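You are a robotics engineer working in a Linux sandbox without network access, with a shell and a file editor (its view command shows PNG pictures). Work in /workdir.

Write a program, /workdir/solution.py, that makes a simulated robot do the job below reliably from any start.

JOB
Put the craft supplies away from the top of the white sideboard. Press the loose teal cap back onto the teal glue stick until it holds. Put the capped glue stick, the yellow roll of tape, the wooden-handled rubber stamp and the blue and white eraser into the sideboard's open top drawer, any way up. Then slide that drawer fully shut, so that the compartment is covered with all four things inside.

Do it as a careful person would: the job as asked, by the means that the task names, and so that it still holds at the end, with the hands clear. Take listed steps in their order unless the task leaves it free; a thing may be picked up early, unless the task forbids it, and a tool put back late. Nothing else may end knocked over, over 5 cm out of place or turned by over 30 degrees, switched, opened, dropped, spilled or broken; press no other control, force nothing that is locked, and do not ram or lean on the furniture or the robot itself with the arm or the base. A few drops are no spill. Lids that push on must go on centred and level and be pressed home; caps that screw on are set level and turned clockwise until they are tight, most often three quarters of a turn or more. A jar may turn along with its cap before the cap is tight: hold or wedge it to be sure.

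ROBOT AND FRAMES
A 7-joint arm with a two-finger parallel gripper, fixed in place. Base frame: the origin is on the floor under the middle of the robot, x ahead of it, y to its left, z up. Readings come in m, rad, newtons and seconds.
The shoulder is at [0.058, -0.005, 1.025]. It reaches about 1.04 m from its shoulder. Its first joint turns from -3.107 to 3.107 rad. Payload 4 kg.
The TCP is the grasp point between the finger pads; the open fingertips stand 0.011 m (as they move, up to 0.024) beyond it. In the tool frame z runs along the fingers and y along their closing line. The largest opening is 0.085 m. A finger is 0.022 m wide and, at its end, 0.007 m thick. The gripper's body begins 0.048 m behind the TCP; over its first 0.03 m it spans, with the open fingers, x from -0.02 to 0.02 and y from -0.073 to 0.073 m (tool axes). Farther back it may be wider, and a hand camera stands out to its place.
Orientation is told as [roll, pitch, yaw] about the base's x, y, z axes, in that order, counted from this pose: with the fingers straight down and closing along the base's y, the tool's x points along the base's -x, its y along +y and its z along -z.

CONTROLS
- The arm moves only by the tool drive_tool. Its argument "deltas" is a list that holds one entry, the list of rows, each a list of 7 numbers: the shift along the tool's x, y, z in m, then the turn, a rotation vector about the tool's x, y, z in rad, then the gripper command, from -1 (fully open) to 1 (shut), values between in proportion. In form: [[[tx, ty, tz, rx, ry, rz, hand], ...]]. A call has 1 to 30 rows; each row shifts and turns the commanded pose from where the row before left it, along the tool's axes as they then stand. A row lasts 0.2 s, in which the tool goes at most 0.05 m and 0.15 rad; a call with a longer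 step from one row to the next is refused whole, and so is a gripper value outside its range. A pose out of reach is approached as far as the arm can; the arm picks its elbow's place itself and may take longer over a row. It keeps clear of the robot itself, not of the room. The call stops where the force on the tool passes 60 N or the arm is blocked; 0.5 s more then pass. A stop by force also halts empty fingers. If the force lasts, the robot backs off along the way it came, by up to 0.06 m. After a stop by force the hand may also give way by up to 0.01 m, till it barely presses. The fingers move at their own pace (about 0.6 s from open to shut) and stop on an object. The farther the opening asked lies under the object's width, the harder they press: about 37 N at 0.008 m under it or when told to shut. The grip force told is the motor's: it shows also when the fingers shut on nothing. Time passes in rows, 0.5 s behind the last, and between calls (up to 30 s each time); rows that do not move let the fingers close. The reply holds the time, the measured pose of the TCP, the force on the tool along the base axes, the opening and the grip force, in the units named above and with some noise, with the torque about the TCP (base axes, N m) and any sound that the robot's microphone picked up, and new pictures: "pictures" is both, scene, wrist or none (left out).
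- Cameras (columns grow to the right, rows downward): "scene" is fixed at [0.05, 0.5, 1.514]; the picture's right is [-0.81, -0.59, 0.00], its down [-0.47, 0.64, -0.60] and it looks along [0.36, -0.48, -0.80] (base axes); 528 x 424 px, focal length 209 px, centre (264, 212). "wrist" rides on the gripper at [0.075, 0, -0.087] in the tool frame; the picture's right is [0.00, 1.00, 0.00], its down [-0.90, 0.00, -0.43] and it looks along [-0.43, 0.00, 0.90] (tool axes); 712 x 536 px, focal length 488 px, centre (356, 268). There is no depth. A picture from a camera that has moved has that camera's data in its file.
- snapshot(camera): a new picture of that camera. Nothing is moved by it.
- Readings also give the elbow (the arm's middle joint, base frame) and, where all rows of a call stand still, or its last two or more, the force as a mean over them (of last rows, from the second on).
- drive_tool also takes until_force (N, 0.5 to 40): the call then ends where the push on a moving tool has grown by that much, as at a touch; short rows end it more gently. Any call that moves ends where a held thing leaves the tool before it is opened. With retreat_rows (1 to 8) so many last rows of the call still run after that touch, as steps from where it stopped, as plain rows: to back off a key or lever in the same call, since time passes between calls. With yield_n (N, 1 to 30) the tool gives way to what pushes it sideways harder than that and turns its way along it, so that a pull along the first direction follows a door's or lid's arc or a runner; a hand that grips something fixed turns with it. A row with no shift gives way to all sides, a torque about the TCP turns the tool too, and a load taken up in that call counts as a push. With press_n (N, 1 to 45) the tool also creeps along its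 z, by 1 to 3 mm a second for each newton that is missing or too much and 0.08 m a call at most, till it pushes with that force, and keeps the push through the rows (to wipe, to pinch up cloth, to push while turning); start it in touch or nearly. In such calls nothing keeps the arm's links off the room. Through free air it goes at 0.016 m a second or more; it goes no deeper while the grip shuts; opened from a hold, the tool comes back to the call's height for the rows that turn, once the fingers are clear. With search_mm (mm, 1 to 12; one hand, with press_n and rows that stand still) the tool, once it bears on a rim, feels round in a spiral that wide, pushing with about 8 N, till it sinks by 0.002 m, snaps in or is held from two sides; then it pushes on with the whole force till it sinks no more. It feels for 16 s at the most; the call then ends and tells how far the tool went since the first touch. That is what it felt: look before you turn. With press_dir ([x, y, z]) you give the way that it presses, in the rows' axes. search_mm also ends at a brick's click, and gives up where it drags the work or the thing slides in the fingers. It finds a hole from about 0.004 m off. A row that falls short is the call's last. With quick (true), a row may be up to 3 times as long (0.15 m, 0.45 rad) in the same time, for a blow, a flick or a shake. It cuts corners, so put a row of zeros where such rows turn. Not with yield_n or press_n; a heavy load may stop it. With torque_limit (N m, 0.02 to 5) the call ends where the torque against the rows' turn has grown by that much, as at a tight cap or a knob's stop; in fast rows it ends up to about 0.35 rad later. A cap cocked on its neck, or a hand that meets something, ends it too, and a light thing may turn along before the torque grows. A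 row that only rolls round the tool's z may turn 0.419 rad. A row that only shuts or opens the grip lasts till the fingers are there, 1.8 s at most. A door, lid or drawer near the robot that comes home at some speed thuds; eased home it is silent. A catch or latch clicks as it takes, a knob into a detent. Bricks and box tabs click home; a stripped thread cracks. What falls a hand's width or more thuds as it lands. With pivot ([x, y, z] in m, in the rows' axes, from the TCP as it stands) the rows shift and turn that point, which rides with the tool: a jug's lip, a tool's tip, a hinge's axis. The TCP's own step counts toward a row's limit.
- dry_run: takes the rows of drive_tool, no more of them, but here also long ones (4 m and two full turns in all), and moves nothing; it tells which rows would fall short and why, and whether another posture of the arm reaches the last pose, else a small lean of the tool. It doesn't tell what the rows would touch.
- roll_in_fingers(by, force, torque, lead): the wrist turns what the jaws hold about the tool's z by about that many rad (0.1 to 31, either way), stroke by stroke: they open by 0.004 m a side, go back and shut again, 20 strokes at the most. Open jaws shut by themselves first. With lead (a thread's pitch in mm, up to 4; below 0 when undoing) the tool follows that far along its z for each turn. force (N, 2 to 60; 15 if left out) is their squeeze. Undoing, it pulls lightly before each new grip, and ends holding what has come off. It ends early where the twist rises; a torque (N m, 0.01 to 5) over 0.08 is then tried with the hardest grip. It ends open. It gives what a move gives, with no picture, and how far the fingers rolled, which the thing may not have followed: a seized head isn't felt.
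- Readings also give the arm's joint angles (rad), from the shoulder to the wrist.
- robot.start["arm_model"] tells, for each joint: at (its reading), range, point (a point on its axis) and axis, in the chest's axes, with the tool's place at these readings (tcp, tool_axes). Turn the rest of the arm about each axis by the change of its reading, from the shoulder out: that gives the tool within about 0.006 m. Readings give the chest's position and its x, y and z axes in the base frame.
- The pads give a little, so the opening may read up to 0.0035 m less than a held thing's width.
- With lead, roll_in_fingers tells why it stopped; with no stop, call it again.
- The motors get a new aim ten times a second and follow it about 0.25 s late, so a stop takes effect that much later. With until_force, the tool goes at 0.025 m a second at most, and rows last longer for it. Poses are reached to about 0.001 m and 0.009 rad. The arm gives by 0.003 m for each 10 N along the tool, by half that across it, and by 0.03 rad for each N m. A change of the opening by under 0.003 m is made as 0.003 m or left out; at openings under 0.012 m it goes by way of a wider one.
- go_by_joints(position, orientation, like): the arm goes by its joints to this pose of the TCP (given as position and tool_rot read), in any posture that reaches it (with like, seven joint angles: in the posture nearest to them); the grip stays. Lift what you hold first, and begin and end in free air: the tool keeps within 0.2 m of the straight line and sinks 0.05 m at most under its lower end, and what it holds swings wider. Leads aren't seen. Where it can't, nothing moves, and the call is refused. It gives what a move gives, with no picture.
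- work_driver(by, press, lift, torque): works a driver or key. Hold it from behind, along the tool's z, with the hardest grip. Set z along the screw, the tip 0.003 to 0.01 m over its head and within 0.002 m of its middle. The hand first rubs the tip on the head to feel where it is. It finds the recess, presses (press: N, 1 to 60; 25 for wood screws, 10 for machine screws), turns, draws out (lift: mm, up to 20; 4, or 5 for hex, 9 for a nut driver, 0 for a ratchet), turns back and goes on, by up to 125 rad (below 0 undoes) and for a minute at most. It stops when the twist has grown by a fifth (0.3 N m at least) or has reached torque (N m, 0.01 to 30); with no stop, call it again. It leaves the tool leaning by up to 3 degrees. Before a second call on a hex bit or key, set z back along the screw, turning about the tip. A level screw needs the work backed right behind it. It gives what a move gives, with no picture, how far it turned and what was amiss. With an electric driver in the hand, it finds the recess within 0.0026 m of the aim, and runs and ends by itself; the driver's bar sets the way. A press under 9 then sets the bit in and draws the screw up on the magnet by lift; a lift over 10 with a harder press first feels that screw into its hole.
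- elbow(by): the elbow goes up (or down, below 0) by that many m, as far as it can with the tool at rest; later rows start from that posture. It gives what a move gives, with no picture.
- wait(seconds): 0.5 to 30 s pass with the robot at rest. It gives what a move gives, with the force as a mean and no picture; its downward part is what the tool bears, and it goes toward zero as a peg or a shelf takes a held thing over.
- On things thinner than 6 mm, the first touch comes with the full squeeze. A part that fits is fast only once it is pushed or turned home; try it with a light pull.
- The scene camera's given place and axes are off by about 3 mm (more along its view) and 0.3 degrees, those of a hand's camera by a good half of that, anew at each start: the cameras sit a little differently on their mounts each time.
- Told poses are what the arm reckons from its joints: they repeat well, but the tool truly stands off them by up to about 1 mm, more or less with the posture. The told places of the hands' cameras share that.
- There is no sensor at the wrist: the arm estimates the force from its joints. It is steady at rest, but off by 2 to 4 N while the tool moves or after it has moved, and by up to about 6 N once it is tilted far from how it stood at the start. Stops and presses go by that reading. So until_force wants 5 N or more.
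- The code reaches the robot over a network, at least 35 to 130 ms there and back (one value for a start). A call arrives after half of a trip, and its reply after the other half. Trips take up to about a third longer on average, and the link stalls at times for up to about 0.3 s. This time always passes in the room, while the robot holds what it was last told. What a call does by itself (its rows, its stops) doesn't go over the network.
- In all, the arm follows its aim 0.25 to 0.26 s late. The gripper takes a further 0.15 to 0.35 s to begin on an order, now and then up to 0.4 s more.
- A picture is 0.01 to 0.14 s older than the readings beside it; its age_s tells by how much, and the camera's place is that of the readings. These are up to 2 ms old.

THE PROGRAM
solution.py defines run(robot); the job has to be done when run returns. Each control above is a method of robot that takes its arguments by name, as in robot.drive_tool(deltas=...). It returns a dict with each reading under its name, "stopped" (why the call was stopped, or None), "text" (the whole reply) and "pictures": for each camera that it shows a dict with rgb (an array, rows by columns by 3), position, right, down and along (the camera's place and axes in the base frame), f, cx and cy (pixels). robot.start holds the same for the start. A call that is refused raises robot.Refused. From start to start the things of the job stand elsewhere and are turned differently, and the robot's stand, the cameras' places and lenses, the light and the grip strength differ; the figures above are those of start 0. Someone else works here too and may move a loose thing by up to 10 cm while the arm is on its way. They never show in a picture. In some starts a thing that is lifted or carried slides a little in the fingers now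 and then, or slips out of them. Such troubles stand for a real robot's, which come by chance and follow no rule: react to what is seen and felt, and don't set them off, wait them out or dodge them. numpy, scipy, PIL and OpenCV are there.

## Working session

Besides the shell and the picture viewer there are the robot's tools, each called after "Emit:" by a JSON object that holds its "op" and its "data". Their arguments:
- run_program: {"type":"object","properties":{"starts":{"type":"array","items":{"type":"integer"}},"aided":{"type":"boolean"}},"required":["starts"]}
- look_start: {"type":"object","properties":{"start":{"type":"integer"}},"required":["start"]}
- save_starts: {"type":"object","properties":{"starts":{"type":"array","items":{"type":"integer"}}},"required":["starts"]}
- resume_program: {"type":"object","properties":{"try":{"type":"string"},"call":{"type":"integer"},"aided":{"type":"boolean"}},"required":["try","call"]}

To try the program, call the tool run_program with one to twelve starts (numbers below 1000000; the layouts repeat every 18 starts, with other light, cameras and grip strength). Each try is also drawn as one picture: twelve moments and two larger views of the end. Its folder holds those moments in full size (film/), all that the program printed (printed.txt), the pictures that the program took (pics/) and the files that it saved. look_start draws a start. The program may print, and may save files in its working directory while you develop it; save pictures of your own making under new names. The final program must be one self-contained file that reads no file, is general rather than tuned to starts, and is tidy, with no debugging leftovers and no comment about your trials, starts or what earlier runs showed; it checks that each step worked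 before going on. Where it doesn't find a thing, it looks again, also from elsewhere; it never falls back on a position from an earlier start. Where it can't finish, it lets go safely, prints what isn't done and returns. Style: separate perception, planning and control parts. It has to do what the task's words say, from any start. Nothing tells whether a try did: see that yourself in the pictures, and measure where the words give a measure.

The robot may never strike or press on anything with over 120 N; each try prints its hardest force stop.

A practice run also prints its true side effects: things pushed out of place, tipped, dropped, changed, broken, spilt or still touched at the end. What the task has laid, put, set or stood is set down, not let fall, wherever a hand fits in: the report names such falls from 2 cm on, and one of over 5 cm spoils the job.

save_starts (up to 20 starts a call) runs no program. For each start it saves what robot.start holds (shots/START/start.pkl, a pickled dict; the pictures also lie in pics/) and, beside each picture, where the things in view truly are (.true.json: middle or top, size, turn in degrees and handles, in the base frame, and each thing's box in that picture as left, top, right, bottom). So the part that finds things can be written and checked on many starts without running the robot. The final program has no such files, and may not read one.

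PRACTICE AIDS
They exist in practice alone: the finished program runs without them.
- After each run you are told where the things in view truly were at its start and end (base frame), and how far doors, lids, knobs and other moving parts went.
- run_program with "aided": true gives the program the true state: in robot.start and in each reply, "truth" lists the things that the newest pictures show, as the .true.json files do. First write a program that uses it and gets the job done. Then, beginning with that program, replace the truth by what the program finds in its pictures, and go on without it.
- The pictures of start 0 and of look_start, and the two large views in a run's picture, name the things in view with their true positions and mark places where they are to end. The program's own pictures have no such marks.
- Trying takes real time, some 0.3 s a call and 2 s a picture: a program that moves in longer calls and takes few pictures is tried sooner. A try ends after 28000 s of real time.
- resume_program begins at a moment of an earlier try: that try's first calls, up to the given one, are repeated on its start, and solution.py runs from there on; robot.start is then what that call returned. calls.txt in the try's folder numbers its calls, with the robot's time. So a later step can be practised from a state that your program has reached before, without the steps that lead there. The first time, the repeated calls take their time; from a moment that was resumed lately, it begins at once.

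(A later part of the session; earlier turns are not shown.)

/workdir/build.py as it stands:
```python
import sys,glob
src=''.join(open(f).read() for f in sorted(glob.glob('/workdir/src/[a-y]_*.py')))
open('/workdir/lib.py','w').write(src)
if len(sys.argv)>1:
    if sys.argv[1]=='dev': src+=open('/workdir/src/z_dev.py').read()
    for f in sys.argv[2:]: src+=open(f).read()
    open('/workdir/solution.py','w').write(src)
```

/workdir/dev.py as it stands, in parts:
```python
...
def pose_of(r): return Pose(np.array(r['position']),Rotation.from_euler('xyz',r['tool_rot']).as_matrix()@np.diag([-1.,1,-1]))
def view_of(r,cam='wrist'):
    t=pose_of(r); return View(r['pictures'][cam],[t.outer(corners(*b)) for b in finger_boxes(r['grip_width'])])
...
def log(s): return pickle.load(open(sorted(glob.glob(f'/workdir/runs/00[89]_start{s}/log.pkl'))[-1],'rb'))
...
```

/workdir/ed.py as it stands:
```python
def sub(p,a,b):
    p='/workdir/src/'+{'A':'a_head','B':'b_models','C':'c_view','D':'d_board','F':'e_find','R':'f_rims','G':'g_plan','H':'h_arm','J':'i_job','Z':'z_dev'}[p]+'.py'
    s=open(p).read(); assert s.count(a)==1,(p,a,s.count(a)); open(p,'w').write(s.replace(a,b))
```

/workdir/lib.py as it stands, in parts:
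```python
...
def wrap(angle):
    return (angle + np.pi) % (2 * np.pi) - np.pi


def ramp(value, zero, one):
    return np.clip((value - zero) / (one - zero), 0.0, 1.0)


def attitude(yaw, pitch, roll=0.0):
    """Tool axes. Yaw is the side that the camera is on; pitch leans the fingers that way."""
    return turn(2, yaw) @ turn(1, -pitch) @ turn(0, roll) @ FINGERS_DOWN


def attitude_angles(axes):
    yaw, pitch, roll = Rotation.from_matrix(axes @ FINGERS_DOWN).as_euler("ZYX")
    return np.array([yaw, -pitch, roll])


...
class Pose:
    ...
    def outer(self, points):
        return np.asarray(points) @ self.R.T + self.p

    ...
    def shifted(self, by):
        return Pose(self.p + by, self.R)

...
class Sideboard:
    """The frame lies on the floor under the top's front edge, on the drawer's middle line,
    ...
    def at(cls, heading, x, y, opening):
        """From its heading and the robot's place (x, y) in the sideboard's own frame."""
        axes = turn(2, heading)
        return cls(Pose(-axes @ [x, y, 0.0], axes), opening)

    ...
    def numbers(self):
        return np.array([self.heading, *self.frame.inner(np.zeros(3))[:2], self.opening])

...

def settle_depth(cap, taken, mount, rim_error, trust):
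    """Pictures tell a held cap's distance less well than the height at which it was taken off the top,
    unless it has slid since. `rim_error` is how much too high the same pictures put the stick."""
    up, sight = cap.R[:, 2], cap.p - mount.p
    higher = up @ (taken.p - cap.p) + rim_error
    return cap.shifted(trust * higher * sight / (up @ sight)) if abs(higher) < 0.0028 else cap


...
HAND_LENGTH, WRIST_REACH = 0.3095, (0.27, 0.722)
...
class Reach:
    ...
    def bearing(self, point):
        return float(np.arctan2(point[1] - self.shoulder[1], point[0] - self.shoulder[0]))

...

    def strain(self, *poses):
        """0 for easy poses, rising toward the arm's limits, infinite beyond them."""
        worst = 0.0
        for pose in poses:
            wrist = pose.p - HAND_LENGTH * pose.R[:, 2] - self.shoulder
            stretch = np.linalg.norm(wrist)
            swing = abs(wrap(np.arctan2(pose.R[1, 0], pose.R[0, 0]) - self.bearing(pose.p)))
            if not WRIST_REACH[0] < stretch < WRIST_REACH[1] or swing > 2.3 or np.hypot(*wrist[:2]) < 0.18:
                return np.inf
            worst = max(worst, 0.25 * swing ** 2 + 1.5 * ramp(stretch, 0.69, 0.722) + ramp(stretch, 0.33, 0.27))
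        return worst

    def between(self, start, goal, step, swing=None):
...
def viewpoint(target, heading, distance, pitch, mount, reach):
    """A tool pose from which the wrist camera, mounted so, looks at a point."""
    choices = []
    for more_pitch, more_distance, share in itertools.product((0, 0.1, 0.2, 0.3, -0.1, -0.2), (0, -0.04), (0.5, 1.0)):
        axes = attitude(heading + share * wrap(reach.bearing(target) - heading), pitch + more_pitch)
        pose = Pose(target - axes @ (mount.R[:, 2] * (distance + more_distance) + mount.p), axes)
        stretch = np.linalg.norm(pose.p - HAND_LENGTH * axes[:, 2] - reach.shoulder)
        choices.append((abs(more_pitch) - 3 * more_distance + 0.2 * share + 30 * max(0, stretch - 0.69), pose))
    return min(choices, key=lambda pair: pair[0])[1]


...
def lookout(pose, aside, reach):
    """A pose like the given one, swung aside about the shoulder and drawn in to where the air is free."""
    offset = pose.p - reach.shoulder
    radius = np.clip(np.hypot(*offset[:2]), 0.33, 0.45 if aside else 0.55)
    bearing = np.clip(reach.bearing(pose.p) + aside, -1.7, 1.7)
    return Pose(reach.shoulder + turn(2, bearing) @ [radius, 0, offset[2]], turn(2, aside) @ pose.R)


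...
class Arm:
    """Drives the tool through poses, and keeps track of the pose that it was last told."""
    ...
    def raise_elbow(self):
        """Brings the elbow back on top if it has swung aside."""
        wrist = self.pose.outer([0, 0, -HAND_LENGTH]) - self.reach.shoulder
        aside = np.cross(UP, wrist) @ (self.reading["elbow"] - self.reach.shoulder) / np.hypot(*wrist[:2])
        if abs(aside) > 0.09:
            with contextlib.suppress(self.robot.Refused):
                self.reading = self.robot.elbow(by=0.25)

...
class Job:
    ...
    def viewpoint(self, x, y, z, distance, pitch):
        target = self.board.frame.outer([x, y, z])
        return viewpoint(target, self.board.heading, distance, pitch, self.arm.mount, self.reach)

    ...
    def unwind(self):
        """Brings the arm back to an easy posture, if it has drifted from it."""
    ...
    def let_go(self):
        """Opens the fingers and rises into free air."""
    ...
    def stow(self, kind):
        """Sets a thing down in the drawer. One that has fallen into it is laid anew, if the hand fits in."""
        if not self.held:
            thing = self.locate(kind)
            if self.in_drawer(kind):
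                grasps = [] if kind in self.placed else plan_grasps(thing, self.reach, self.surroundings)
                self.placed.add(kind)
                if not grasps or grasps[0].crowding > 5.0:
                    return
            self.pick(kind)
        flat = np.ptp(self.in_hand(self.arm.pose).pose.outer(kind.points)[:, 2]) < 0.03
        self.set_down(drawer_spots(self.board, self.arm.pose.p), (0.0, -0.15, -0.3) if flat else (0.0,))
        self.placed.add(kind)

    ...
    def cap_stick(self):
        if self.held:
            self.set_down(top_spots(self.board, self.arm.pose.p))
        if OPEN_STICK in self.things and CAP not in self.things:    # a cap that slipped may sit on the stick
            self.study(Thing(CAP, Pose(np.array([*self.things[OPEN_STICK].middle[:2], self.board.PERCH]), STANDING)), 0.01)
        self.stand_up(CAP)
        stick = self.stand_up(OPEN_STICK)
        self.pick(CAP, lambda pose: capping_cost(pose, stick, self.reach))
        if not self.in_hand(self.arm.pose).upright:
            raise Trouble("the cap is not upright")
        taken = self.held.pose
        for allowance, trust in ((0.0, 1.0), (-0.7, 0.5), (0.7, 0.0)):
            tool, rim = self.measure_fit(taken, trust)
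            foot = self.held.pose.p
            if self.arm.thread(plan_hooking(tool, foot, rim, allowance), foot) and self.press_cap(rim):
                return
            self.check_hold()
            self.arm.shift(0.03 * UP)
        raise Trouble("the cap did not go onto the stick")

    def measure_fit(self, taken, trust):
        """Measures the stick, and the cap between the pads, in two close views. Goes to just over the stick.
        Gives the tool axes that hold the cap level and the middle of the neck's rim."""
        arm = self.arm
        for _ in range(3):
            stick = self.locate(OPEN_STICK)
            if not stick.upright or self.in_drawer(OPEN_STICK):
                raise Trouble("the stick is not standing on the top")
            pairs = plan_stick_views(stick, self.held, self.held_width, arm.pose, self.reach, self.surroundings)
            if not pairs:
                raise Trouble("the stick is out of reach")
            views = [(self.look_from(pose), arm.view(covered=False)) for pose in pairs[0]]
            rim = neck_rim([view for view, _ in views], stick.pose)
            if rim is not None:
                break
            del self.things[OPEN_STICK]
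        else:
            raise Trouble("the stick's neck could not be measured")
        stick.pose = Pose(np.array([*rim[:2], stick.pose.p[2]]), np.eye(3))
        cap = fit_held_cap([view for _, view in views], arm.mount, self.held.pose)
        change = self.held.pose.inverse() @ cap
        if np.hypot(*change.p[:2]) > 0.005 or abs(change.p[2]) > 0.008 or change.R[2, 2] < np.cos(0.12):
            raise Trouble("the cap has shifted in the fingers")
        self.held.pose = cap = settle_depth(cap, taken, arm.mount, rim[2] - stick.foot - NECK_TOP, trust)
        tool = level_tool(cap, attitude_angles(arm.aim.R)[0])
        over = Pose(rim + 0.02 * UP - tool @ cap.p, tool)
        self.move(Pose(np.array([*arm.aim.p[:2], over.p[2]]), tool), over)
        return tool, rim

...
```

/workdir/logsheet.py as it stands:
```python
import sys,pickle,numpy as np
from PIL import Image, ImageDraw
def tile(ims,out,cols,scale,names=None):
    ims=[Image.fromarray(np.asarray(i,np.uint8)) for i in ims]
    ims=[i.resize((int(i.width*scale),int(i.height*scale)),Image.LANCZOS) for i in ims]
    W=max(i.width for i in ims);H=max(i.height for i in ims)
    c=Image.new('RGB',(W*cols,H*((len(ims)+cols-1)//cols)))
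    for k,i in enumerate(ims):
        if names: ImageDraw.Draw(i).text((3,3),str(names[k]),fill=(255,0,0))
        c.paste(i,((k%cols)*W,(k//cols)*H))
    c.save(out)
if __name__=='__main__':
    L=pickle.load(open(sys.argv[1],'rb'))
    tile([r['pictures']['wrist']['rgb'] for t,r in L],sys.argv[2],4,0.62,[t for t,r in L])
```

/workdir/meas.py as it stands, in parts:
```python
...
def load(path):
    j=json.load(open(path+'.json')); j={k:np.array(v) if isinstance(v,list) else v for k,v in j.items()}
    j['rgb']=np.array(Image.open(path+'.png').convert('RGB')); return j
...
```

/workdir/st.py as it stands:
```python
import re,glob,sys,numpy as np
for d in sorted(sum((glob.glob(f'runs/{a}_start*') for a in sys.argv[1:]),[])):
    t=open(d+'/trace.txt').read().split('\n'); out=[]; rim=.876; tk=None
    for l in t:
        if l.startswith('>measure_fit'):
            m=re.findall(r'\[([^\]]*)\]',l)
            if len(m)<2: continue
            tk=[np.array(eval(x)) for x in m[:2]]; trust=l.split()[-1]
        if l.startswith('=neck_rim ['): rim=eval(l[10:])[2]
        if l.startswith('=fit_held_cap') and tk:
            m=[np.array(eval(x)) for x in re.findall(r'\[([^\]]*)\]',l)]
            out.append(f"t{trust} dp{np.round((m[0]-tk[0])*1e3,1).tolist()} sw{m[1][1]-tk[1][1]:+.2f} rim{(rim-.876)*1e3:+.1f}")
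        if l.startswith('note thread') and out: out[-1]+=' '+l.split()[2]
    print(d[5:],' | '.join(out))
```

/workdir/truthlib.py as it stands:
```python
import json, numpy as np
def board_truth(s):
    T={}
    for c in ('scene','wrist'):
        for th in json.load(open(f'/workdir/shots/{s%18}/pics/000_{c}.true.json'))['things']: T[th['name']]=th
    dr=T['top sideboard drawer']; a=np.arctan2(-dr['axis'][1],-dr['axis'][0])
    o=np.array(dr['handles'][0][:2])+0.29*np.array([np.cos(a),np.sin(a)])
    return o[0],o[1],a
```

View /workdir/v/a.png

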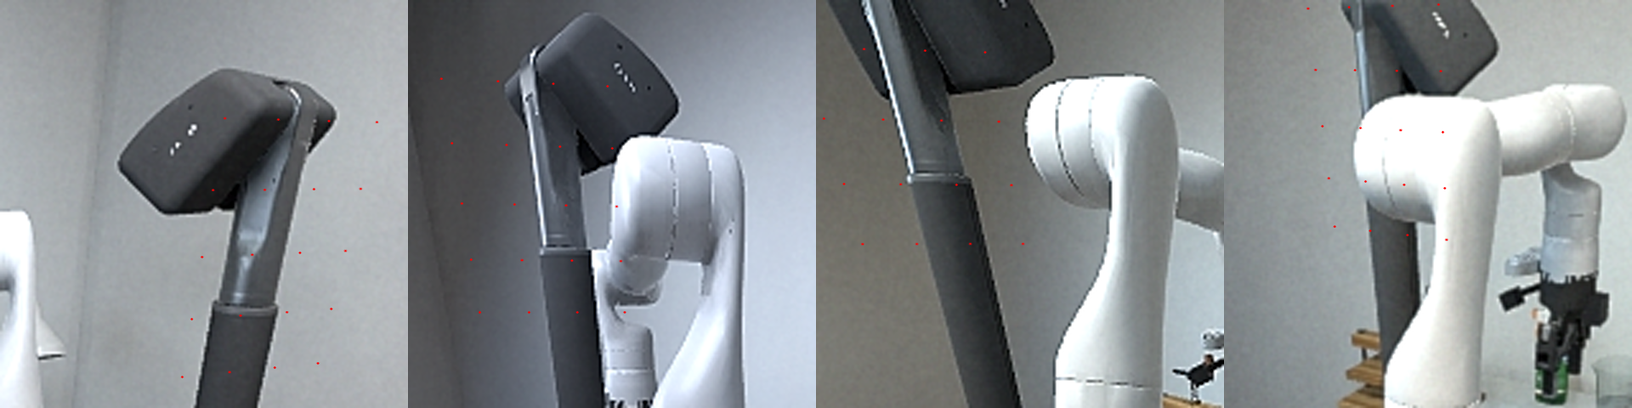

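```bash
cd /workdir && python - <<'E'
from ed import sub
sub('G','''    def strain(self, *poses):
        """0 for easy poses, rising toward the arm's limits, infinite beyond them."""
        worst = 0.0
        for pose in poses:
            wrist = pose.p - HAND_LENGTH * pose.R[:, 2] - self.shoulder
''','''    def wrist(self, pose):
        return pose.p - HAND_LENGTH * pose.R[:, 2] - self.shoulder

    def near_mast(self, pose):
        """From 0 to 1: how near the forearm comes to the head of the mast at the shoulder's left."""
        x, y, z = self.wrist(pose)
        return ramp(np.arctan2(y, x), 1.15, 1.5) * ramp(z, 0.22, 0.32)

    def strain(self, *poses):
        """0 for easy poses, rising toward the arm's limits, infinite beyond them."""
        worst = 0.0
        for pose in poses:
            wrist = self.wrist(pose)
''')
sub('G','''            worst = max(worst, 0.25 * swing ** 2 + 1.5 * ramp(stretch, 0.69, 0.722) + ramp(stretch, 0.33, 0.27))
''','''            worst = max(worst, 0.25 * swing ** 2 + 1.5 * ramp(stretch, 0.69, 0.722) + ramp(stretch, 0.33, 0.27)
                        + 2 * self.near_mast(pose))
''')
sub('G','''    for more_pitch, more_distance, share in itertools.product((0, 0.1, 0.2, 0.3, -0.1, -0.2), (0, -0.04), (0.5, 1.0)):
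''','''    for more_pitch, more_distance, share in itertools.product((0, 0.1, 0.2, 0.3, -0.1, -0.2), (0, -0.04), (0.5, 1, 1.3, 1.6)):
''')
sub('G','''        stretch = np.linalg.norm(pose.p - HAND_LENGTH * axes[:, 2] - reach.shoulder)
        choices.append((abs(more_pitch) - 3 * more_distance + 0.2 * share + 30 * max(0, stretch - 0.69), pose))
''','''        strain = 30 * max(0, np.linalg.norm(reach.wrist(pose)) - 0.69) + reach.near_mast(pose)
        choices.append((abs(more_pitch) - 3 * more_distance + 0.2 * share + strain, pose))
''')
sub('G','''np.clip(reach.bearing(pose.p) + aside, -1.7, 1.7)''','''np.clip(reach.bearing(pose.p) + aside, -1.7, 1.3)''')
sub('H','''        wrist = self.pose.outer([0, 0, -HAND_LENGTH]) - self.reach.shoulder
''','''        wrist = self.reach.wrist(self.pose)
''')
sub('J','''                    if not self.held:
                        self.let_go()
                    self.unwind()''','''                    if not self.held and self.arm.pose.p[2] < self.board.TOP + 0.2:
                        self.let_go()
                    self.unwind()''')
E
python build.py; python - <<'E'
from dev import *
st=pickle.load(open('/workdir/shots/1009/start.pkl','rb'))
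class R: start=st
arm=Arm(R); r=arm.reach
import re
seen=set()
for d in sorted(glob.glob('runs/02[0-3]_start*')+glob.glob('runs/031*')):
    s=int(d.split('start')[1])%18
    m=re.findall(r'<board (\[[^\]]*\])',open(d+'/trace.txt').read())
    if s in seen or not m: continue
    seen.add(s); b=Sideboard.at(*eval(m[-1])); out=[]
    vp=lambda x,y,z,dd,p: viewpoint(b.frame.outer([x,y,z]),b.heading,dd,p,arm.mount,r)
    P=[lookout(vp(-.1,0,.75,.5,.55),0,r)]+[vp(x,y+sh,.8,.43,p) for sh in (0,.12) for x,p in ((.13,.75-2*sh),(0,.8)) for y in (.15,)]+[vp(-.1,.07,b.FLOOR,.46,.45)]
    print(s,np.round(b.numbers[[0,2]],2),' '.join(f"({np.arctan2(*r.wrist(p)[1::-1]):.2f} z{r.wrist(p)[2]:.2f} m{r.near_mast(p):.1f} y{attitude_angles(p.R)[0]:.2f})" for p in P) if b.heading>0.3 else '')
E
```

```text
11 [-0.    0.18] 
12 [-0.99 -0.47] 
13 [0.79 0.13] (0.55 z0.37 m0.0 y0.70) (0.92 z0.30 m0.0 y0.83) (0.98 z0.28 m0.0 y0.84) (1.09 z0.36 m0.0 y0.91) (1.09 z0.28 m0.0 y1.09) (0.75 z0.18 m0.0 y0.77)
14 [-0.   -0.27] 
16 [-0.   -0.07] 
17 [-1.57 -0.27] 
7 [0.78 0.03] (0.85 z0.37 m0.0 y0.81) (1.11 z0.30 m0.0 y0.90) (1.07 z0.28 m0.0 y1.07) (1.17 z0.36 m0.0 y1.17) (1.08 z0.28 m0.0 y1.38) (1.01 z0.18 m0.0 y0.88)
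8 [-0.   -0.07] 
9 [ 0.   -0.17] 
10 [1.57 0.13] (0.97 z0.27 m0.0 y1.51) (1.74 z0.22 m0.0 y1.62) (1.85 z0.20 m0.0 y1.64) (1.93 z0.24 m0.2 y1.70) (2.17 z0.20 m0.0 y1.72) (1.58 z0.18 m0.0 y1.57)
0 [ 0.   -0.27] 
1 [ 0.79 -0.27] (1.13 z0.37 m0.0 y1.70) (1.63 z0.22 m0.0 y1.07) (1.88 z0.20 m0.0 y1.12) (1.66 z0.24 m0.2 y1.13) (1.96 z0.20 m0.0 y1.18) (1.57 z0.18 m0.0 y1.12)
2 [-0.   -0.27] 
3 [-0.   -0.42] 
4 [-0.78 -0.32] 
5 [ 0.79 -0.22] (1.08 z0.37 m0.0 y1.65) (1.64 z0.22 m0.0 y1.06) (1.96 z0.20 m0.0 y1.11) (1.19 z0.28 m0.1 y1.86) (2.03 z0.20 m0.0 y1.17) (1.57 z0.18 m0.0 y1.11)
6 [ 0.79 -0.21] (1.08 z0.37 m0.0 y1.64) (1.64 z0.22 m0.0 y1.06) (1.95 z0.20 m0.0 y1.11) (1.19 z0.28 m0.1 y1.86) (2.03 z0.20 m0.0 y1.17) (1.56 z0.18 m0.0 y1.11)
```

```bash
cd /workdir && python - <<'E'
from ed import sub
sub('G','''        """From 0 to 1: how near the forearm comes to the head of the mast at the shoulder's left."""
        x, y, z = self.wrist(pose)
        return ramp(np.arctan2(y, x), 1.15, 1.5) * ramp(z, 0.22, 0.32)
''','''        """From 0 to 1: how near the arm comes to the mast behind the shoulder's left, or to its overhanging head."""
        x, y, z = self.wrist(pose)
        return max(ramp(np.arctan2(y, x), 1.55, 1.95), ramp(np.arctan2(y, x), 1.15, 1.5) * ramp(z, 0.22, 0.32))
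''')
sub('G','''    choices = []
    for more_pitch, more_distance, share in itertools.product((0, 0.1, 0.2, 0.3, -0.1, -0.2), (0, -0.04), (0.5, 1, 1.3, 1.6)):
        axes = attitude(heading + share * wrap(reach.bearing(target) - heading), pitch + more_pitch)
''','''    choices, yaw = [], heading + 0.5 * wrap(reach.bearing(target) - heading)
    for more_yaw, more_pitch, more_distance in itertools.product(np.arange(-2, 4) * 0.2, np.arange(-2, 4) * 0.1, (0, -0.04)):
        axes = attitude(yaw + more_yaw, pitch + more_pitch)
''')
sub('G','''(abs(more_pitch) - 3 * more_distance + 0.2 * share + strain, pose)''','''(0.3 * abs(more_yaw) + abs(more_pitch) - 3 * more_distance + strain, pose)''')
E
python build.py; cat > t28.py <<'E'
from dev import *
st=pickle.load(open('/workdir/shots/1009/start.pkl','rb'))
class R: start=st
arm=Arm(R); r=arm.reach
import re
seen=set()
for d in sorted(glob.glob('runs/02[0-3]_start*')+glob.glob('runs/031*')):
    s=int(d.split('start')[1])%18
    m=re.findall(r'<board (\[[^\]]*\])',open(d+'/trace.txt').read())
    if s in seen or not m: continue
    seen.add(s); b=Sideboard.at(*eval(m[-1])); out=[]
    vp=lambda x,y,z,dd,p: viewpoint(b.frame.outer([x,y,z]),b.heading,dd,p,arm.mount,r)
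    P=[lookout(vp(-.1,0,.75,.5,.55),0,r)]+[vp(x,y+sh,.8,.43,p) for sh in (0,.12) for x,p in ((.13,.75-2*sh),(0,.8)) for y in (.15,)]+[vp(-.1,.07,b.FLOOR,.46,.45)]
    if b.heading>.3: print(s,np.round(b.numbers[[0,2]],2),' '.join(f"({np.arctan2(*r.wrist(p)[1::-1]):.2f} z{r.wrist(p)[2]:.2f} m{r.near_mast(p):.1f} y{attitude_angles(p.R)[0]:.1f} p{attitude_angles(p.R)[1]:.2f})" for p in P))
E
python t28.py
```

```text
13 [0.79 0.13] (0.55 z0.37 m0.0 y0.7 p0.55) (0.92 z0.30 m0.0 y0.8 p0.75) (0.98 z0.28 m0.0 y0.8 p0.80) (1.09 z0.36 m0.0 y0.9 p0.51) (1.03 z0.28 m0.0 y1.1 p0.80) (0.75 z0.18 m0.0 y0.8 p0.45)
7 [0.78 0.03] (0.85 z0.37 m0.0 y0.8 p0.55) (1.11 z0.30 m0.0 y0.9 p0.75) (0.98 z0.28 m0.0 y1.1 p0.80) (1.16 z0.36 m0.0 y1.2 p0.51) (1.04 z0.28 m0.0 y1.4 p0.80) (1.01 z0.18 m0.0 y0.9 p0.45)
10 [1.57 0.13] (1.04 z0.37 m0.0 y1.9 p0.55) (1.50 z0.22 m0.0 y1.8 p0.95) (1.40 z0.20 m0.0 y1.8 p1.00) (1.63 z0.24 m0.2 y2.1 p0.81) (1.43 z0.20 m0.0 y2.1 p1.00) (1.49 z0.18 m0.0 y1.8 p0.45)
1 [ 0.79 -0.27] (1.14 z0.37 m0.0 y1.7 p0.55) (1.17 z0.30 m0.1 y1.7 p0.75) (1.17 z0.24 m0.0 y1.7 p0.90) (1.55 z0.24 m0.2 y1.3 p0.81) (1.56 z0.20 m0.0 y1.6 p1.00) (1.57 z0.18 m0.0 y1.1 p0.45)
5 [ 0.79 -0.22] (1.07 z0.37 m0.0 y1.7 p0.55) (1.12 z0.30 m0.0 y1.7 p0.75) (1.15 z0.28 m0.0 y1.7 p0.80) (1.55 z0.24 m0.2 y1.3 p0.81) (1.55 z0.20 m0.0 y1.6 p1.00) (1.57 z0.18 m0.0 y1.1 p0.45)
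6 [ 0.79 -0.21] (1.07 z0.37 m0.0 y1.7 p0.55) (1.11 z0.30 m0.0 y1.7 p0.75) (1.15 z0.28 m0.0 y1.7 p0.80) (1.55 z0.24 m0.2 y1.3 p0.81) (1.54 z0.20 m0.0 y1.6 p1.00) (1.56 z0.18 m0.0 y1.1 p0.45)
```

```bash
cd /workdir && python - <<'E'
from ed import sub
sub('G','np.arange(-2, 4) * 0.2, np.arange(-2, 4) * 0.1','np.arange(-2, 5) * 0.2, np.arange(-2, 4) * 0.1')
sub('G','''(0.3 * abs(more_yaw) + abs(more_pitch) - 3 * more_distance + strain, pose)''','''(0.3 * abs(more_yaw) + 2 * abs(more_pitch) - 4 * more_distance + strain, pose)''')
E
python build.py; python t28.py; python st.py 031; python st.py 020 021 022 023 | cut -c1-150
```

```text
13 [0.79 0.13] (0.55 z0.37 m0.0 y0.7 p0.55) (0.92 z0.30 m0.0 y0.8 p0.75) (0.98 z0.28 m0.0 y0.8 p0.80) (1.09 z0.36 m0.0 y0.9 p0.51) (1.03 z0.28 m0.0 y1.1 p0.80) (0.75 z0.18 m0.0 y0.8 p0.45)
7 [0.78 0.03] (0.85 z0.37 m0.0 y0.8 p0.55) (1.11 z0.30 m0.0 y0.9 p0.75) (0.98 z0.28 m0.0 y1.1 p0.80) (1.16 z0.36 m0.0 y1.2 p0.51) (1.04 z0.28 m0.0 y1.4 p0.80) (1.01 z0.18 m0.0 y0.9 p0.45)
10 [1.57 0.13] (1.04 z0.37 m0.0 y1.9 p0.55) (1.55 z0.22 m0.0 y1.8 p0.85) (1.13 z0.28 m0.0 y2.4 p0.80) (1.63 z0.24 m0.2 y2.1 p0.81) (1.63 z0.24 m0.2 y2.1 p0.80) (1.49 z0.18 m0.0 y1.8 p0.45)
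1 [ 0.79 -0.27] (1.14 z0.37 m0.0 y1.7 p0.55) (1.17 z0.30 m0.1 y1.7 p0.75) (1.10 z0.28 m0.0 y1.9 p0.80) (1.21 z0.28 m0.1 y1.9 p0.81) (1.29 z0.28 m0.2 y2.0 p0.80) (1.57 z0.18 m0.0 y1.1 p0.45)
5 [ 0.79 -0.22] (1.07 z0.37 m0.0 y1.7 p0.55) (1.12 z0.30 m0.0 y1.7 p0.75) (1.15 z0.28 m0.0 y1.7 p0.80) (1.22 z0.31 m0.2 y1.9 p0.71) (1.24 z0.28 m0.2 y2.0 p0.80) (1.57 z0.18 m0.0 y1.1 p0.45)
6 [ 0.79 -0.21] (1.07 z0.37 m0.0 y1.7 p0.55) (1.11 z0.30 m0.0 y1.7 p0.75) (1.15 z0.28 m0.0 y1.7 p0.80) (1.22 z0.31 m0.2 y1.9 p0.71) (1.24 z0.28 m0.1 y2.0 p0.80) (1.56 z0.18 m0.0 y1.1 p0.45)
031_start18 t1 dp[1.6, 1.0, -1.8] sw-0.01 rim+1.7 True
031_start19 t1 dp[-1.2, 0.0, -0.9] sw+0.00 rim+1.4 True
031_start20 t1 dp[1.1, 0.8, -0.3] sw-0.01 rim+0.7 True
031_start21 t1 dp[-0.9, 0.7, -3.0] sw+0.00 rim+3.0 True
031_start22 t1 dp[0.6, 0.1, -1.6] sw+0.00 rim+0.8 True
031_start23 t1 dp[-0.3, 1.2, 2.5] sw+0.00 rim-0.3 True
031_start24 t1 dp[-2.0, 0.5, 3.4] sw+0.00 rim-0.8 False | t0.5 dp[-2.6, 0.5, 3.3] sw+0.00 rim-0.7 False | t0 dp[-3.1, 0.5, 3.0] sw-0.02 rim-3.6 True
031_start25 t1 dp[1.2, -0.3, -1.3] sw-0.01 rim+1.0 True
031_start26 t1 dp[0.3, 1.7, -3.9] sw+0.02 rim-0.5 True
020_start11 t1 dp[1.8, -0.0, -2.1] sw+0.00 rim+0.0 True
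020_start12 
020_start13 t1 dp[-1.3, -0.7, -0.4] sw-0.01 rim+0.0 True
020_start14 t1 dp[1.0, -0.9, -2.2] sw+0.00 rim+0.0 True
022_start12 t1 dp[0.7, -2.1, -4.4] sw+0.00 rim+0.0 True
022_start16 t1 dp[0.1, -0.9, 1.6] sw+0.00 rim+0.0 True
022_start17 t1 dp[2.1, -1.0, -2.3] sw+0.00 rim+0.0 True
022_start7 
022_start8 
022_start9 t1 dp[0.7, -0.3, 1.7] sw+0.00 rim+0.0 True
023_start10 t1 dp[-2.7, 1.3, 0.3] sw+0.00 rim+0.1 True
023_start12 t1 dp[0.8, -2.1, -4.2] sw+0.00 rim+2.7 True
```

```bash
cd /workdir && cat > t29.py <<'E'
from dev import *
import re
rows=[]
for d in sorted(glob.glob('runs/02[0-9]_start*')+glob.glob('runs/03*')):
    try: L=pickle.load(open(d+'/log.pkl','rb'))
    except: continue
    t=open(d+'/trace.txt').read().split('\n'); tk=None; pic=None; rim=None
    for l in t:
        m=re.search(r'PIC(\d+)',l)
        if m: pic=int(m.group(1))
        if l.startswith('>measure_fit'):
            m=re.findall(r'\[([^\]]*)\]',l); tk=np.array(eval(m[0])) if len(m)>1 else None
        if l.startswith('=neck_rim ['): rim=eval(l[10:])[2]
        if l.startswith('=fit_held_cap') and tk is not None and rim:
            p=np.array(eval(re.findall(r'\[([^\]]*)\]',l)[0])); tr=[]
            for i in (pic-1,pic):
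                r=L[i][1]; c=[x for x in r.get('truth',[]) if x['name']=='glue stick cap']
                if c: tr.append((pose_of(r).outer(p)[2]-(c[0]['centre'][2]-.012),pose_of(r).outer(tk)[2]-(c[0]['centre'][2]-.012)))
            if tr:
                ep,et=np.mean(tr,0)*1e3; er=(rim-.876)*1e3
                v=view_of(L[pic][1]); g=np.abs(cv2.Laplacian(cv2.GaussianBlur(v.rgb.mean(2),(0,0),.7),cv2.CV_32F))
                print(f"{d[5:]:12s} pic {ep:+.1f} rim {er:+.1f} -> rel {ep-er:+.1f} | taken {et:+.1f} | f {v.focal:.0f} sharp {np.percentile(g,99.7)/np.percentile(v.rgb,90)*100:.1f}"); rows.append((ep,er,et))
R=np.array(rows); print('rel',np.mean(R[:,0]-R[:,1]),np.std(R[:,0]-R[:,1]),'pic',R[:,0].mean(),R[:,0].std(),'rim',R[:,1].mean(),R[:,1].std(),'taken',R[:,2].mean(),R[:,2].std())
E
python t29.py
```

```text
023_start10  pic -2.0 rim +0.1 -> rel -2.1 | taken -0.3 | f 488 sharp 25.3
023_start12  pic +4.0 rim +2.7 -> rel +1.3 | taken -0.2 | f 488 sharp 14.2
025_start13  pic -0.1 rim -0.8 -> rel +0.7 | taken +0.3 | f 488 sharp 25.8
026_start8   pic +2.9 rim +2.2 -> rel +0.7 | taken +0.3 | f 488 sharp 27.7
027_start3   pic +3.0 rim +2.4 -> rel +0.6 | taken -0.1 | f 488 sharp 8.1
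027_start7   pic +0.8 rim +0.8 -> rel -0.0 | taken -0.2 | f 488 sharp 13.1
028_start0   pic +2.2 rim +2.4 -> rel -0.2 | taken -0.5 | f 488 sharp 15.8
028_start0   pic +2.9 rim +2.4 -> rel +0.5 | taken -0.0 | f 488 sharp 15.7
028_start0   pic +2.4 rim +2.7 -> rel -0.3 | taken +0.5 | f 488 sharp 15.9
028_start0   pic +3.7 rim +2.9 -> rel +0.8 | taken -0.1 | f 488 sharp 16.1
028_start1   pic +0.0 rim +0.5 -> rel -0.5 | taken -0.3 | f 488 sharp 19.8
028_start1   pic +1.1 rim +0.8 -> rel +0.3 | taken +0.4 | f 488 sharp 19.6
028_start4   pic -0.7 rim -0.5 -> rel -0.2 | taken -0.2 | f 488 sharp 13.1
028_start4   pic -0.2 rim +0.1 -> rel -0.3 | taken +0.4 | f 488 sharp 13.0
029_start2   pic -0.9 rim -0.1 -> rel -0.8 | taken +0.2 | f 488 sharp 9.1
029_start5   pic +2.7 rim +1.6 -> rel +1.1 | taken -0.2 | f 488 sharp 14.0
030_start2   pic -1.1 rim -0.6 -> rel -0.5 | taken -1.7 | f 488 sharp 11.6
030_start5   pic +3.6 rim +1.4 -> rel +2.2 | taken +0.3 | f 488 sharp 12.9
031_start18  pic +2.4 rim +1.7 -> rel +0.7 | taken +0.1 | f 488 sharp 24.7
031_start19  pic +0.7 rim +1.4 -> rel -0.7 | taken +0.0 | f 488 sharp 18.8
031_start20  pic +0.5 rim +0.7 -> rel -0.2 | taken -0.2 | f 488 sharp 16.4
031_start21  pic +2.8 rim +3.0 -> rel -0.2 | taken +0.1 | f 488 sharp 15.2
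031_start22  pic +1.7 rim +0.8 -> rel +0.9 | taken -0.0 | f 488 sharp 18.0
031_start23  pic -2.1 rim -0.3 -> rel -1.8 | taken +0.4 | f 488 sharp 13.7
031_start24  pic -3.8 rim -0.8 -> rel -3.0 | taken +0.1 | f 488 sharp 18.3
031_start24  pic -4.6 rim -0.7 -> rel -3.9 | taken -0.6 | f 488 sharp 18.5
031_start24  pic -6.0 rim -3.6 -> rel -2.4 | taken -2.1 | f 488 sharp 18.4
031_start25  pic +1.1 rim +1.0 -> rel +0.1 | taken -0.5 | f 488 sharp 19.7
031_start26  pic -1.2 rim -0.5 -> rel -0.7 | taken -4.8 | f 488 sharp 15.3
rel -0.2772012950651839 1.296164564196716 pic 0.5400400842451515 2.498798885792778 rim 0.8172413793103351 1.4795313716400529 taken -0.3103224542198733 1.0234238281235548
```

```bash
cd /workdir && python - <<'E'
from ed import sub
sub('R','''def settle_depth(cap, taken, mount, rim_error, trust):
    """Pictures tell a held cap's distance less well than the height at which it was taken off the top,
    unless it has slid since. `rim_error` is how much too high the same pictures put the stick."""''','''def settle_depth(cap, taken, mount, rim_error, doubt):
    """Pictures tell a held cap's distance less well than the height at which it was taken off the top.
    If the two differ by more than `doubt`, it has slid since, and the pictures count.
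    `rim_error` is how much too high the same pictures put the stick."""''')
sub('R','''cap.shifted(trust * higher * sight / (up @ sight)) if abs(higher) < 0.0028 else cap''','''cap.shifted(higher * sight / (up @ sight)) if abs(higher) < doubt else cap''')
sub('J','''        for allowance, trust in ((0.0, 1.0), (-0.7, 0.5), (0.7, 0.0)):
            tool, rim = self.measure_fit(taken, trust)''','''        for allowance, doubt in ((0.0, 0.0028), (-0.5, 0.005), (0.7, 0.0)):
            tool, rim = self.measure_fit(taken, doubt)''')
sub('J','def measure_fit(self, taken, trust):','def measure_fit(self, taken, doubt):')
sub('J','NECK_TOP, trust)','NECK_TOP, doubt)')
E
python build.py dev
```

```text
(no output)
```

Emit:
{"op": "run_program", "data": {"starts": [19,27,28,29,30,31,32,33,34,35], "aided": true}}

```text
start 19: the program ran to its end; ended at 258 s after 98 calls; force stops 0; side effects: none; picture: runs/032_start19/film.png
truly, at the start (base frame, m): glue stick middle [0.349, 0.629, 0.842], turned -129.0 degrees; washi tape roll middle [0.436, 0.687, 0.807], turned -28.0 degrees; top sideboard drawer inside top [0.219, 0.601, 0.576], turned -45.0 degrees; rubber stamp middle [0.475, 0.604, 0.839], turned -125.0 degrees; eraser middle [0.599, 0.667, 0.806], turned -18.0 degrees; top sideboard drawer middle [0.176, 0.557, 0.628], slid to 0.28 (shut 0.0, open 0.348)
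truly, at the end (base frame, m): top sideboard drawer middle [0.374, 0.755, 0.628], slid to -0.0 (shut 0.0, open 0.348); sponge middle [0.593, 0.437, 0.816]; kitchen scale middle [0.253, 0.876, 0.809], turned -45.0 degrees; measuring jug middle [0.521, 0.848, 0.872], turned -15.0 degrees; art brush middle [0.657, 0.718, 0.924], turned 139.0 degrees; art brush middle [0.659, 0.731, 0.926], turned 143.0 degrees; tall glass middle [0.677, 0.718, 0.875], turned 45.0 degrees; art brush middle [0.675, 0.739, 0.926], turned 95.0 degrees
truly, parts that move: top sideboard drawer slides from 0 (shut) to 348 (open) mm: 280 at the start, -0 to 280 on the way, -0 at the end; kitchen scale tare button slides from 0 (shut) to 2 (open) mm: -0 at the start, -0 to -0 on the way, -0 at the end; Advent journal cover turns from 0 (shut) to 175 (open) degrees: -0 at the start, -0 to -0 on the way, -0 at the end; left sideboard door turns from 0 (shut) to 108 (open) degrees: 0 at the start, 0 to 0 on the way, 0 at the end; book press platen slides from 0 (shut) to 56 (open) mm: 0 at the start, 0 to 0 on the way, 0 at the end
Trying again: the fingers did not close on the tape as they should.
All done.

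start 27: the program ran to its end; ended at 221 s after 83 calls; force stops 0; side effects: none; picture: runs/032_start27/film.png
truly, at the start (base frame, m): glue stick middle [0.706, 0.202, 0.842], turned 42.0 degrees; washi tape roll middle [0.764, 0.2, 0.807], turned 17.0 degrees; top sideboard drawer inside top [0.58, 0.17, 0.576], turned -90.0 degrees; rubber stamp middle [0.792, 0.043, 0.839], turned 97.0 degrees; eraser middle [0.878, -0.087, 0.806], turned -151.0 degrees; top sideboard drawer middle [0.518, 0.17, 0.628], slid to 0.28 (shut 0.0, open 0.348); sponge middle [0.728, -0.21, 0.816]
truly, at the end (base frame, m): top sideboard drawer middle [0.798, 0.17, 0.628], slid to -0.0 (shut 0.0, open 0.348); kitchen scale tare button middle [0.666, 0.385, 0.819], slid to -0.0 (shut 0.0, open 0.002); kitchen scale middle [0.752, 0.44, 0.809], turned -90.0 degrees; measuring jug middle [0.921, 0.23, 0.872], turned -60.0 degrees; art brush middle [0.926, 0.043, 0.924], turned 94.0 degrees; water mister middle [0.962, 0.44, 0.912], turned -90.0 degrees; art brush middle [0.937, 0.05, 0.926], turned 98.0 degrees; tall glass middle [0.94, 0.028, 0.875], turned 0.0 degrees; art brush middle [0.954, 0.045, 0.926], turned 50.0 degrees
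truly, parts that move: top sideboard drawer slides from 0 (shut) to 348 (open) mm: 280 at the start, -0 to 280 on the way, -0 at the end; kitchen scale tare button slides from 0 (shut) to 2 (open) mm: -0 at the start, -0 to -0 on the way, -0 at the end; book press crank turns from 0 (shut) to 2520 (open) degrees: 0.1 at the start, 0.1 to 0.1 on the way, 0.1 at the end; Advent journal cover turns from 0 (shut) to 175 (open) degrees: -0 at the start, -0 to -0 on the way, -0 at the end; middle sideboard drawer slides from 0 (shut) to 348 (open) mm: 0 at the start, 0 to 0 on the way, 0 at the end
All done.

start 28: the program ran to its end; ended at 206 s after 84 calls; force stops 0; side effects: none; picture: runs/032_start28/film.png
truly, at the start (base frame, m): glue stick middle [0.071, 0.83, 0.842], turned -101.0 degrees; washi tape roll middle [0.067, 0.664, 0.807], turned 62.0 degrees; top sideboard drawer inside top [0.13, 0.58, 0.576], turned 0.0 degrees; rubber stamp middle [0.284, 0.756, 0.839], turned 107.0 degrees; eraser middle [0.243, 0.679, 0.806], turned -40.0 degrees; top sideboard drawer middle [0.13, 0.518, 0.628], slid to 0.28 (shut 0.0, open 0.348)
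truly, at the end (base frame, m): top sideboard drawer middle [0.13, 0.798, 0.628], slid to -0.0 (shut 0.0, open 0.348); sponge middle [0.51, 0.728, 0.816]
truly, parts that move: top sideboard drawer slides from 0 (shut) to 348 (open) mm: 280 at the start, -0 to 280 on the way, -0 at the end; kitchen scale tare button slides from 0 (shut) to 2 (open) mm: -0 at the start, -0 to -0 on the way, -0 at the end; Advent journal cover turns from 0 (shut) to 175 (open) degrees: -0 at the start, -0 to -0 on the way, -0 at the end
All done.

start 29: the program ran to its end; ended at 220 s after 83 calls; force stops 0; side effects: none; picture: runs/032_start29/film.png
truly, at the start (base frame, m): glue stick middle [0.822, 0.006, 0.842], turned -35.0 degrees; washi tape roll middle [0.737, -0.074, 0.807], turned 36.0 degrees; top sideboard drawer inside top [0.58, -0.18, 0.576], turned -90.0 degrees; rubber stamp middle [0.67, -0.364, 0.839], turned 8.0 degrees; eraser middle [0.721, -0.211, 0.806], turned -64.0 degrees; top sideboard drawer middle [0.518, -0.18, 0.628], slid to 0.28 (shut 0.0, open 0.348); glue stick cap middle [0.73, -0.134, 0.812], turned 0.0 degrees
truly, at the end (base frame, m): top sideboard drawer middle [0.798, -0.18, 0.628], slid to -0.0 (shut 0.0, open 0.348); sponge middle [0.728, -0.56, 0.816]; tall glass middle [0.986, -0.256, 0.875], turned 0.0 degrees; art brush middle [1.0, -0.239, 0.926], turned 50.0 degrees
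truly, parts that move: top sideboard drawer slides from 0 (shut) to 348 (open) mm: 280 at the start, -0 to 280 on the way, -0 at the end; kitchen scale tare button slides from 0 (shut) to 2 (open) mm: -0 at the start, -0 to -0 on the way, -0 at the end; Advent journal cover turns from 0 (shut) to 175 (open) degrees: -0 at the start, -0 to -0 on the way, -0 at the end; middle sideboard drawer slides from 0 (shut) to 348 (open) mm: 0 at the start, 0 to 0 on the way, 0 at the end; book press platen slides from 0 (shut) to 56 (open) mm: 0 at the start, 0 to 0 on the way, 0 at the end; book press crank turns from 0 (shut) to 2520 (open) degrees: 0.1 at the start, 0.1 to 0.1 on the way, 0.1 at the end
All done.

start 30: the program ran to its end; ended at 223 s after 84 calls; force stops 0; side effects: none; picture: runs/032_start30/film.png
truly, at the start (base frame, m): glue stick middle [0.26, -0.658, 0.842], turned 30.0 degrees; washi tape roll middle [0.465, -0.471, 0.807], turned -179.0 degrees; top sideboard drawer inside top [0.283, -0.537, 0.576], turned -135.0 degrees; rubber stamp middle [0.48, -0.632, 0.839], turned 44.0 degrees; eraser middle [0.211, -0.857, 0.806], turned 123.0 degrees; top sideboard drawer middle [0.239, -0.494, 0.628], slid to 0.28 (shut 0.0, open 0.348)
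truly, at the end (base frame, m): top sideboard drawer middle [0.437, -0.692, 0.628], slid to -0.0 (shut 0.0, open 0.348); kitchen scale middle [0.651, -0.524, 0.809], turned -135.0 degrees; measuring jug middle [0.624, -0.792, 0.872], turned -105.0 degrees
truly, parts that move: top sideboard drawer slides from 0 (shut) to 348 (open) mm: 280 at the start, -0 to 280 on the way, -0 at the end; kitchen scale tare button slides from 0 (shut) to 2 (open) mm: -0 at the start, -0 to -0 on the way, -0 at the end; book press crank turns from 0 (shut) to 2520 (open) degrees: 0.1 at the start, 0.1 to 0.1 on the way, 0.1 at the end; Advent journal cover turns from 0 (shut) to 175 (open) degrees: -0 at the start, -0 to -0 on the way, -0 at the end; middle sideboard drawer slides from 0 (shut) to 348 (open) mm: 0 at the start, 0 to 0 on the way, 0 at the end; book press platen slides from 0 (shut) to 56 (open) mm: 0 at the start, 0 to 0 on the way, 0 at the end; right sideboard door turns from 0 (shut) to 108 (open) degrees: 0 at the start, 0 to 0 on the way, 0 at the end; left sideboard door turns from 0 (shut) to 108 (open) degrees: 0 at the start, 0 to 0 on the way, 0 at the end
All done.

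start 31: the program ran to its end; ended at 238 s after 86 calls; force stops 0; side effects: none; picture: runs/032_start31/film.png
truly, at the start (base frame, m): glue stick middle [0.62, 0.428, 0.842], turned -42.0 degrees; washi tape roll middle [0.76, 0.264, 0.807], turned -24.0 degrees; top sideboard drawer inside top [0.502, 0.318, 0.576], turned -45.0 degrees; rubber stamp middle [0.73, 0.373, 0.839], turned 143.0 degrees; eraser middle [0.839, 0.301, 0.806], turned -31.0 degrees; top sideboard drawer middle [0.458, 0.275, 0.628], slid to 0.28 (shut 0.0, open 0.348); kitchen scale tare button middle [0.547, 0.46, 0.819], slid to -0.0 (shut 0.0, open 0.002); kitchen scale middle [0.569, 0.56, 0.809], turned -45.0 degrees; book press crank middle [0.398, 0.773, 1.028], turned to 0.1 degrees (shut 0.0, open 2520.0)
truly, at the end (base frame, m): top sideboard drawer middle [0.656, 0.473, 0.628], slid to -0.0 (shut 0.0, open 0.348); sponge middle [0.875, 0.154, 0.816]; kitchen scale middle [0.569, 0.56, 0.809], turned -45.0 degrees; measuring jug middle [0.838, 0.531, 0.872], turned -15.0 degrees; tall glass middle [0.993, 0.402, 0.875], turned 45.0 degrees; Advent journal cover middle [1.039, 0.287, 0.819], turned to -0.0 degrees (shut 0.0, open 175.0); Advent journal middle [1.038, 0.289, 0.81], turned -45.0 degrees
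truly, parts that move: top sideboard drawer slides from 0 (shut) to 348 (open) mm: 280 at the start, -0 to 280 on the way, -0 at the end; kitchen scale tare button slides from 0 (shut) to 2 (open) mm: -0 at the start, -0 to -0 on the way, -0 at the end; book press crank turns from 0 (shut) to 2520 (open) degrees: 0.1 at the start, 0.1 to 0.1 on the way, 0.1 at the end; book press platen slides from 0 (shut) to 56 (open) mm: 0 at the start, 0 to 0 on the way, 0 at the end; Advent journal cover turns from 0 (shut) to 175 (open) degrees: -0 at the start, -0 to -0 on the way, -0 at the end; middle sideboard drawer slides from 0 (shut) to 348 (open) mm: 0 at the start, 0 to 0 on the way, 0 at the end; right sideboard door turns from 0 (shut) to 108 (open) degrees: 0 at the start, 0 to 0 on the way, 0 at the end; left sideboard door turns from 0 (shut) to 108 (open) degrees: 0 at the start, 0 to 0 on the way, 0 at the end
All done.

start 32: the program ran to its end; ended at 223 s after 83 calls; force stops 0; side effects: none; picture: runs/032_start32/film.png
truly, at the start (base frame, m): glue stick middle [0.695, 0.17, 0.842], turned -30.0 degrees; washi tape roll middle [0.694, 0.237, 0.807], turned 23.0 degrees; top sideboard drawer inside top [0.58, 0.27, 0.576], turned -90.0 degrees; rubber stamp middle [0.83, 0.116, 0.839], turned 83.0 degrees; eraser middle [0.774, -0.009, 0.806], turned 75.0 degrees; top sideboard drawer middle [0.518, 0.27, 0.628], slid to 0.28 (shut 0.0, open 0.348); kitchen scale tare button middle [0.712, 0.357, 0.819], slid to -0.0 (shut 0.0, open 0.002); glue stick cap middle [0.73, 0.122, 0.812], turned 0.0 degrees
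truly, at the end (base frame, m): top sideboard drawer middle [0.798, 0.27, 0.628], slid to -0.0 (shut 0.0, open 0.348); kitchen scale tare button middle [0.712, 0.357, 0.819], slid to -0.0 (shut 0.0, open 0.002); kitchen scale middle [0.798, 0.412, 0.809], turned -90.0 degrees; measuring jug middle [0.968, 0.201, 0.872], turned -60.0 degrees; sponge middle [0.728, -0.11, 0.816]
truly, parts that move: top sideboard drawer slides from 0 (shut) to 348 (open) mm: 280 at the start, -0 to 280 on the way, -0 at the end; kitchen scale tare button slides from 0 (shut) to 2 (open) mm: -0 at the start, -0 to -0 on the way, -0 at the end; book press crank turns from 0 (shut) to 2520 (open) degrees: 0.1 at the start, 0.1 to 0.1 on the way, 0.1 at the end; water mister trigger turns from 0 (shut) to 20 (open) degrees: -0 at the start, -0 to -0 on the way, -0 at the end; book press platen slides from 0 (shut) to 56 (open) mm: 0 at the start, 0 to 0 on the way, 0 at the end; Advent journal cover turns from 0 (shut) to 175 (open) degrees: -0 at the start, -0 to -0 on the way, -0 at the end; middle sideboard drawer slides from 0 (shut) to 348 (open) mm: 0 at the start, 0 to 0 on the way, 0 at the end; left sideboard door turns from 0 (shut) to 108 (open) degrees: 0 at the start, 0 to 0 on the way, 0 at the end
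All done.

start 33: the program ran to its end; ended at 218 s after 85 calls; force stops 0; side effects: none; picture: runs/032_start33/film.png
truly, at the start (base frame, m): glue stick middle [0.271, -0.683, 0.842], turned -91.0 degrees; washi tape roll middle [0.334, -0.608, 0.807], turned 70.0 degrees; top sideboard drawer inside top [0.32, -0.53, 0.576], turned -180.0 degrees; rubber stamp middle [0.151, -0.741, 0.839], turned -55.0 degrees; eraser middle [0.035, -0.85, 0.806], turned -26.0 degrees; top sideboard drawer middle [0.32, -0.468, 0.628], slid to 0.28 (shut 0.0, open 0.348)
truly, at the end (base frame, m): top sideboard drawer middle [0.32, -0.748, 0.628], slid to -0.0 (shut 0.0, open 0.348); kitchen scale tare button middle [0.413, -0.662, 0.819], slid to -0.0 (shut 0.0, open 0.002); kitchen scale middle [0.468, -0.748, 0.809], turned -180.0 degrees; sponge middle [-0.06, -0.678, 0.816]
truly, parts that move: top sideboard drawer slides from 0 (shut) to 348 (open) mm: 280 at the start, -0 to 280 on the way, -0 at the end; kitchen scale tare button slides from 0 (shut) to 2 (open) mm: -0 at the start, -0 to -0 on the way, -0 at the end; book press crank turns from 0 (shut) to 2520 (open) degrees: 0.1 at the start, 0.1 to 0.1 on the way, 0.1 at the end; book press platen slides from 0 (shut) to 56 (open) mm: 0 at the start, 0 to 0 on the way, 0 at the end; Advent journal cover turns from 0 (shut) to 175 (open) degrees: -0 at the start, -0 to -0 on the way, -0 at the end; left sideboard door turns from 0 (shut) to 108 (open) degrees: 0 at the start, 0 to 0 on the way, 0 at the end
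All done.

start 34: the program ran to its end; ended at 220 s after 84 calls; force stops 0; side effects: none; picture: runs/032_start34/film.png
truly, at the start (base frame, m): glue stick middle [0.807, 0.119, 0.842], turned 118.0 degrees; washi tape roll middle [0.784, 0.202, 0.807], turned -48.0 degrees; top sideboard drawer inside top [0.58, 0.07, 0.576], turned -90.0 degrees; rubber stamp middle [0.672, 0.019, 0.839], turned 180.0 degrees; eraser middle [0.808, -0.076, 0.806], turned -132.0 degrees; top sideboard drawer middle [0.518, 0.07, 0.628], slid to 0.28 (shut 0.0, open 0.348); sponge middle [0.728, -0.31, 0.816]
truly, at the end (base frame, m): top sideboard drawer middle [0.798, 0.07, 0.628], slid to -0.0 (shut 0.0, open 0.348); kitchen scale tare button middle [0.768, 0.285, 0.819], slid to -0.0 (shut 0.0, open 0.002); kitchen scale middle [0.854, 0.34, 0.809], turned -90.0 degrees
truly, parts that move: top sideboard drawer slides from 0 (shut) to 348 (open) mm: 280 at the start, -0 to 280 on the way, -0 at the end; kitchen scale tare button slides from 0 (shut) to 2 (open) mm: -0 at the start, -0 to -0 on the way, -0 at the end; Advent journal cover turns from 0 (shut) to 175 (open) degrees: -0 at the start, -0 to -0 on the way, -0 at the end; water mister trigger turns from 0 (shut) to 20 (open) degrees: -0 at the start, -0 to -0 on the way, -0 at the end; middle sideboard drawer slides from 0 (shut) to 348 (open) mm: 0 at the start, 0 to 0 on the way, 0 at the end
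All done.

start 35: the program ran to its end; ended at 231 s after 84 calls; force stops 0; side effects: none; picture: runs/032_start35/film.png
truly, at the start (base frame, m): glue stick middle [0.203, -0.696, 0.842], turned -122.0 degrees; washi tape roll middle [0.279, -0.775, 0.807], turned -92.0 degrees; top sideboard drawer inside top [0.27, -0.58, 0.576], turned -180.0 degrees; rubber stamp middle [0.099, -0.679, 0.839], turned 92.0 degrees; top sideboard drawer middle [0.27, -0.518, 0.628], slid to 0.28 (shut 0.0, open 0.348)
truly, at the end (base frame, m): top sideboard drawer middle [0.27, -0.798, 0.628], slid to -0.0 (shut 0.0, open 0.348); kitchen scale tare button middle [0.377, -0.712, 0.819], slid to -0.0 (shut 0.0, open 0.002); kitchen scale middle [0.432, -0.798, 0.809], turned -180.0 degrees; measuring jug middle [0.221, -0.968, 0.872], turned -150.0 degrees; sponge middle [-0.11, -0.728, 0.816]
truly, parts that move: top sideboard drawer slides from 0 (shut) to 348 (open) mm: 280 at the start, -0 to 280 on the way, -0 at the end; kitchen scale tare button slides from 0 (shut) to 2 (open) mm: -0 at the start, -0 to -0 on the way, -0 at the end; book press crank turns from 0 (shut) to 2520 (open) degrees: 0.1 at the start, 0.1 to 0.1 on the way, 0.1 at the end; book press platen slides from 0 (shut) to 56 (open) mm: 0 at the start, 0 to 0 on the way, 0 at the end; Advent journal cover turns from 0 (shut) to 175 (open) degrees: -0 at the start, -0 to -0 on the way, -0 at the end
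All done.
```

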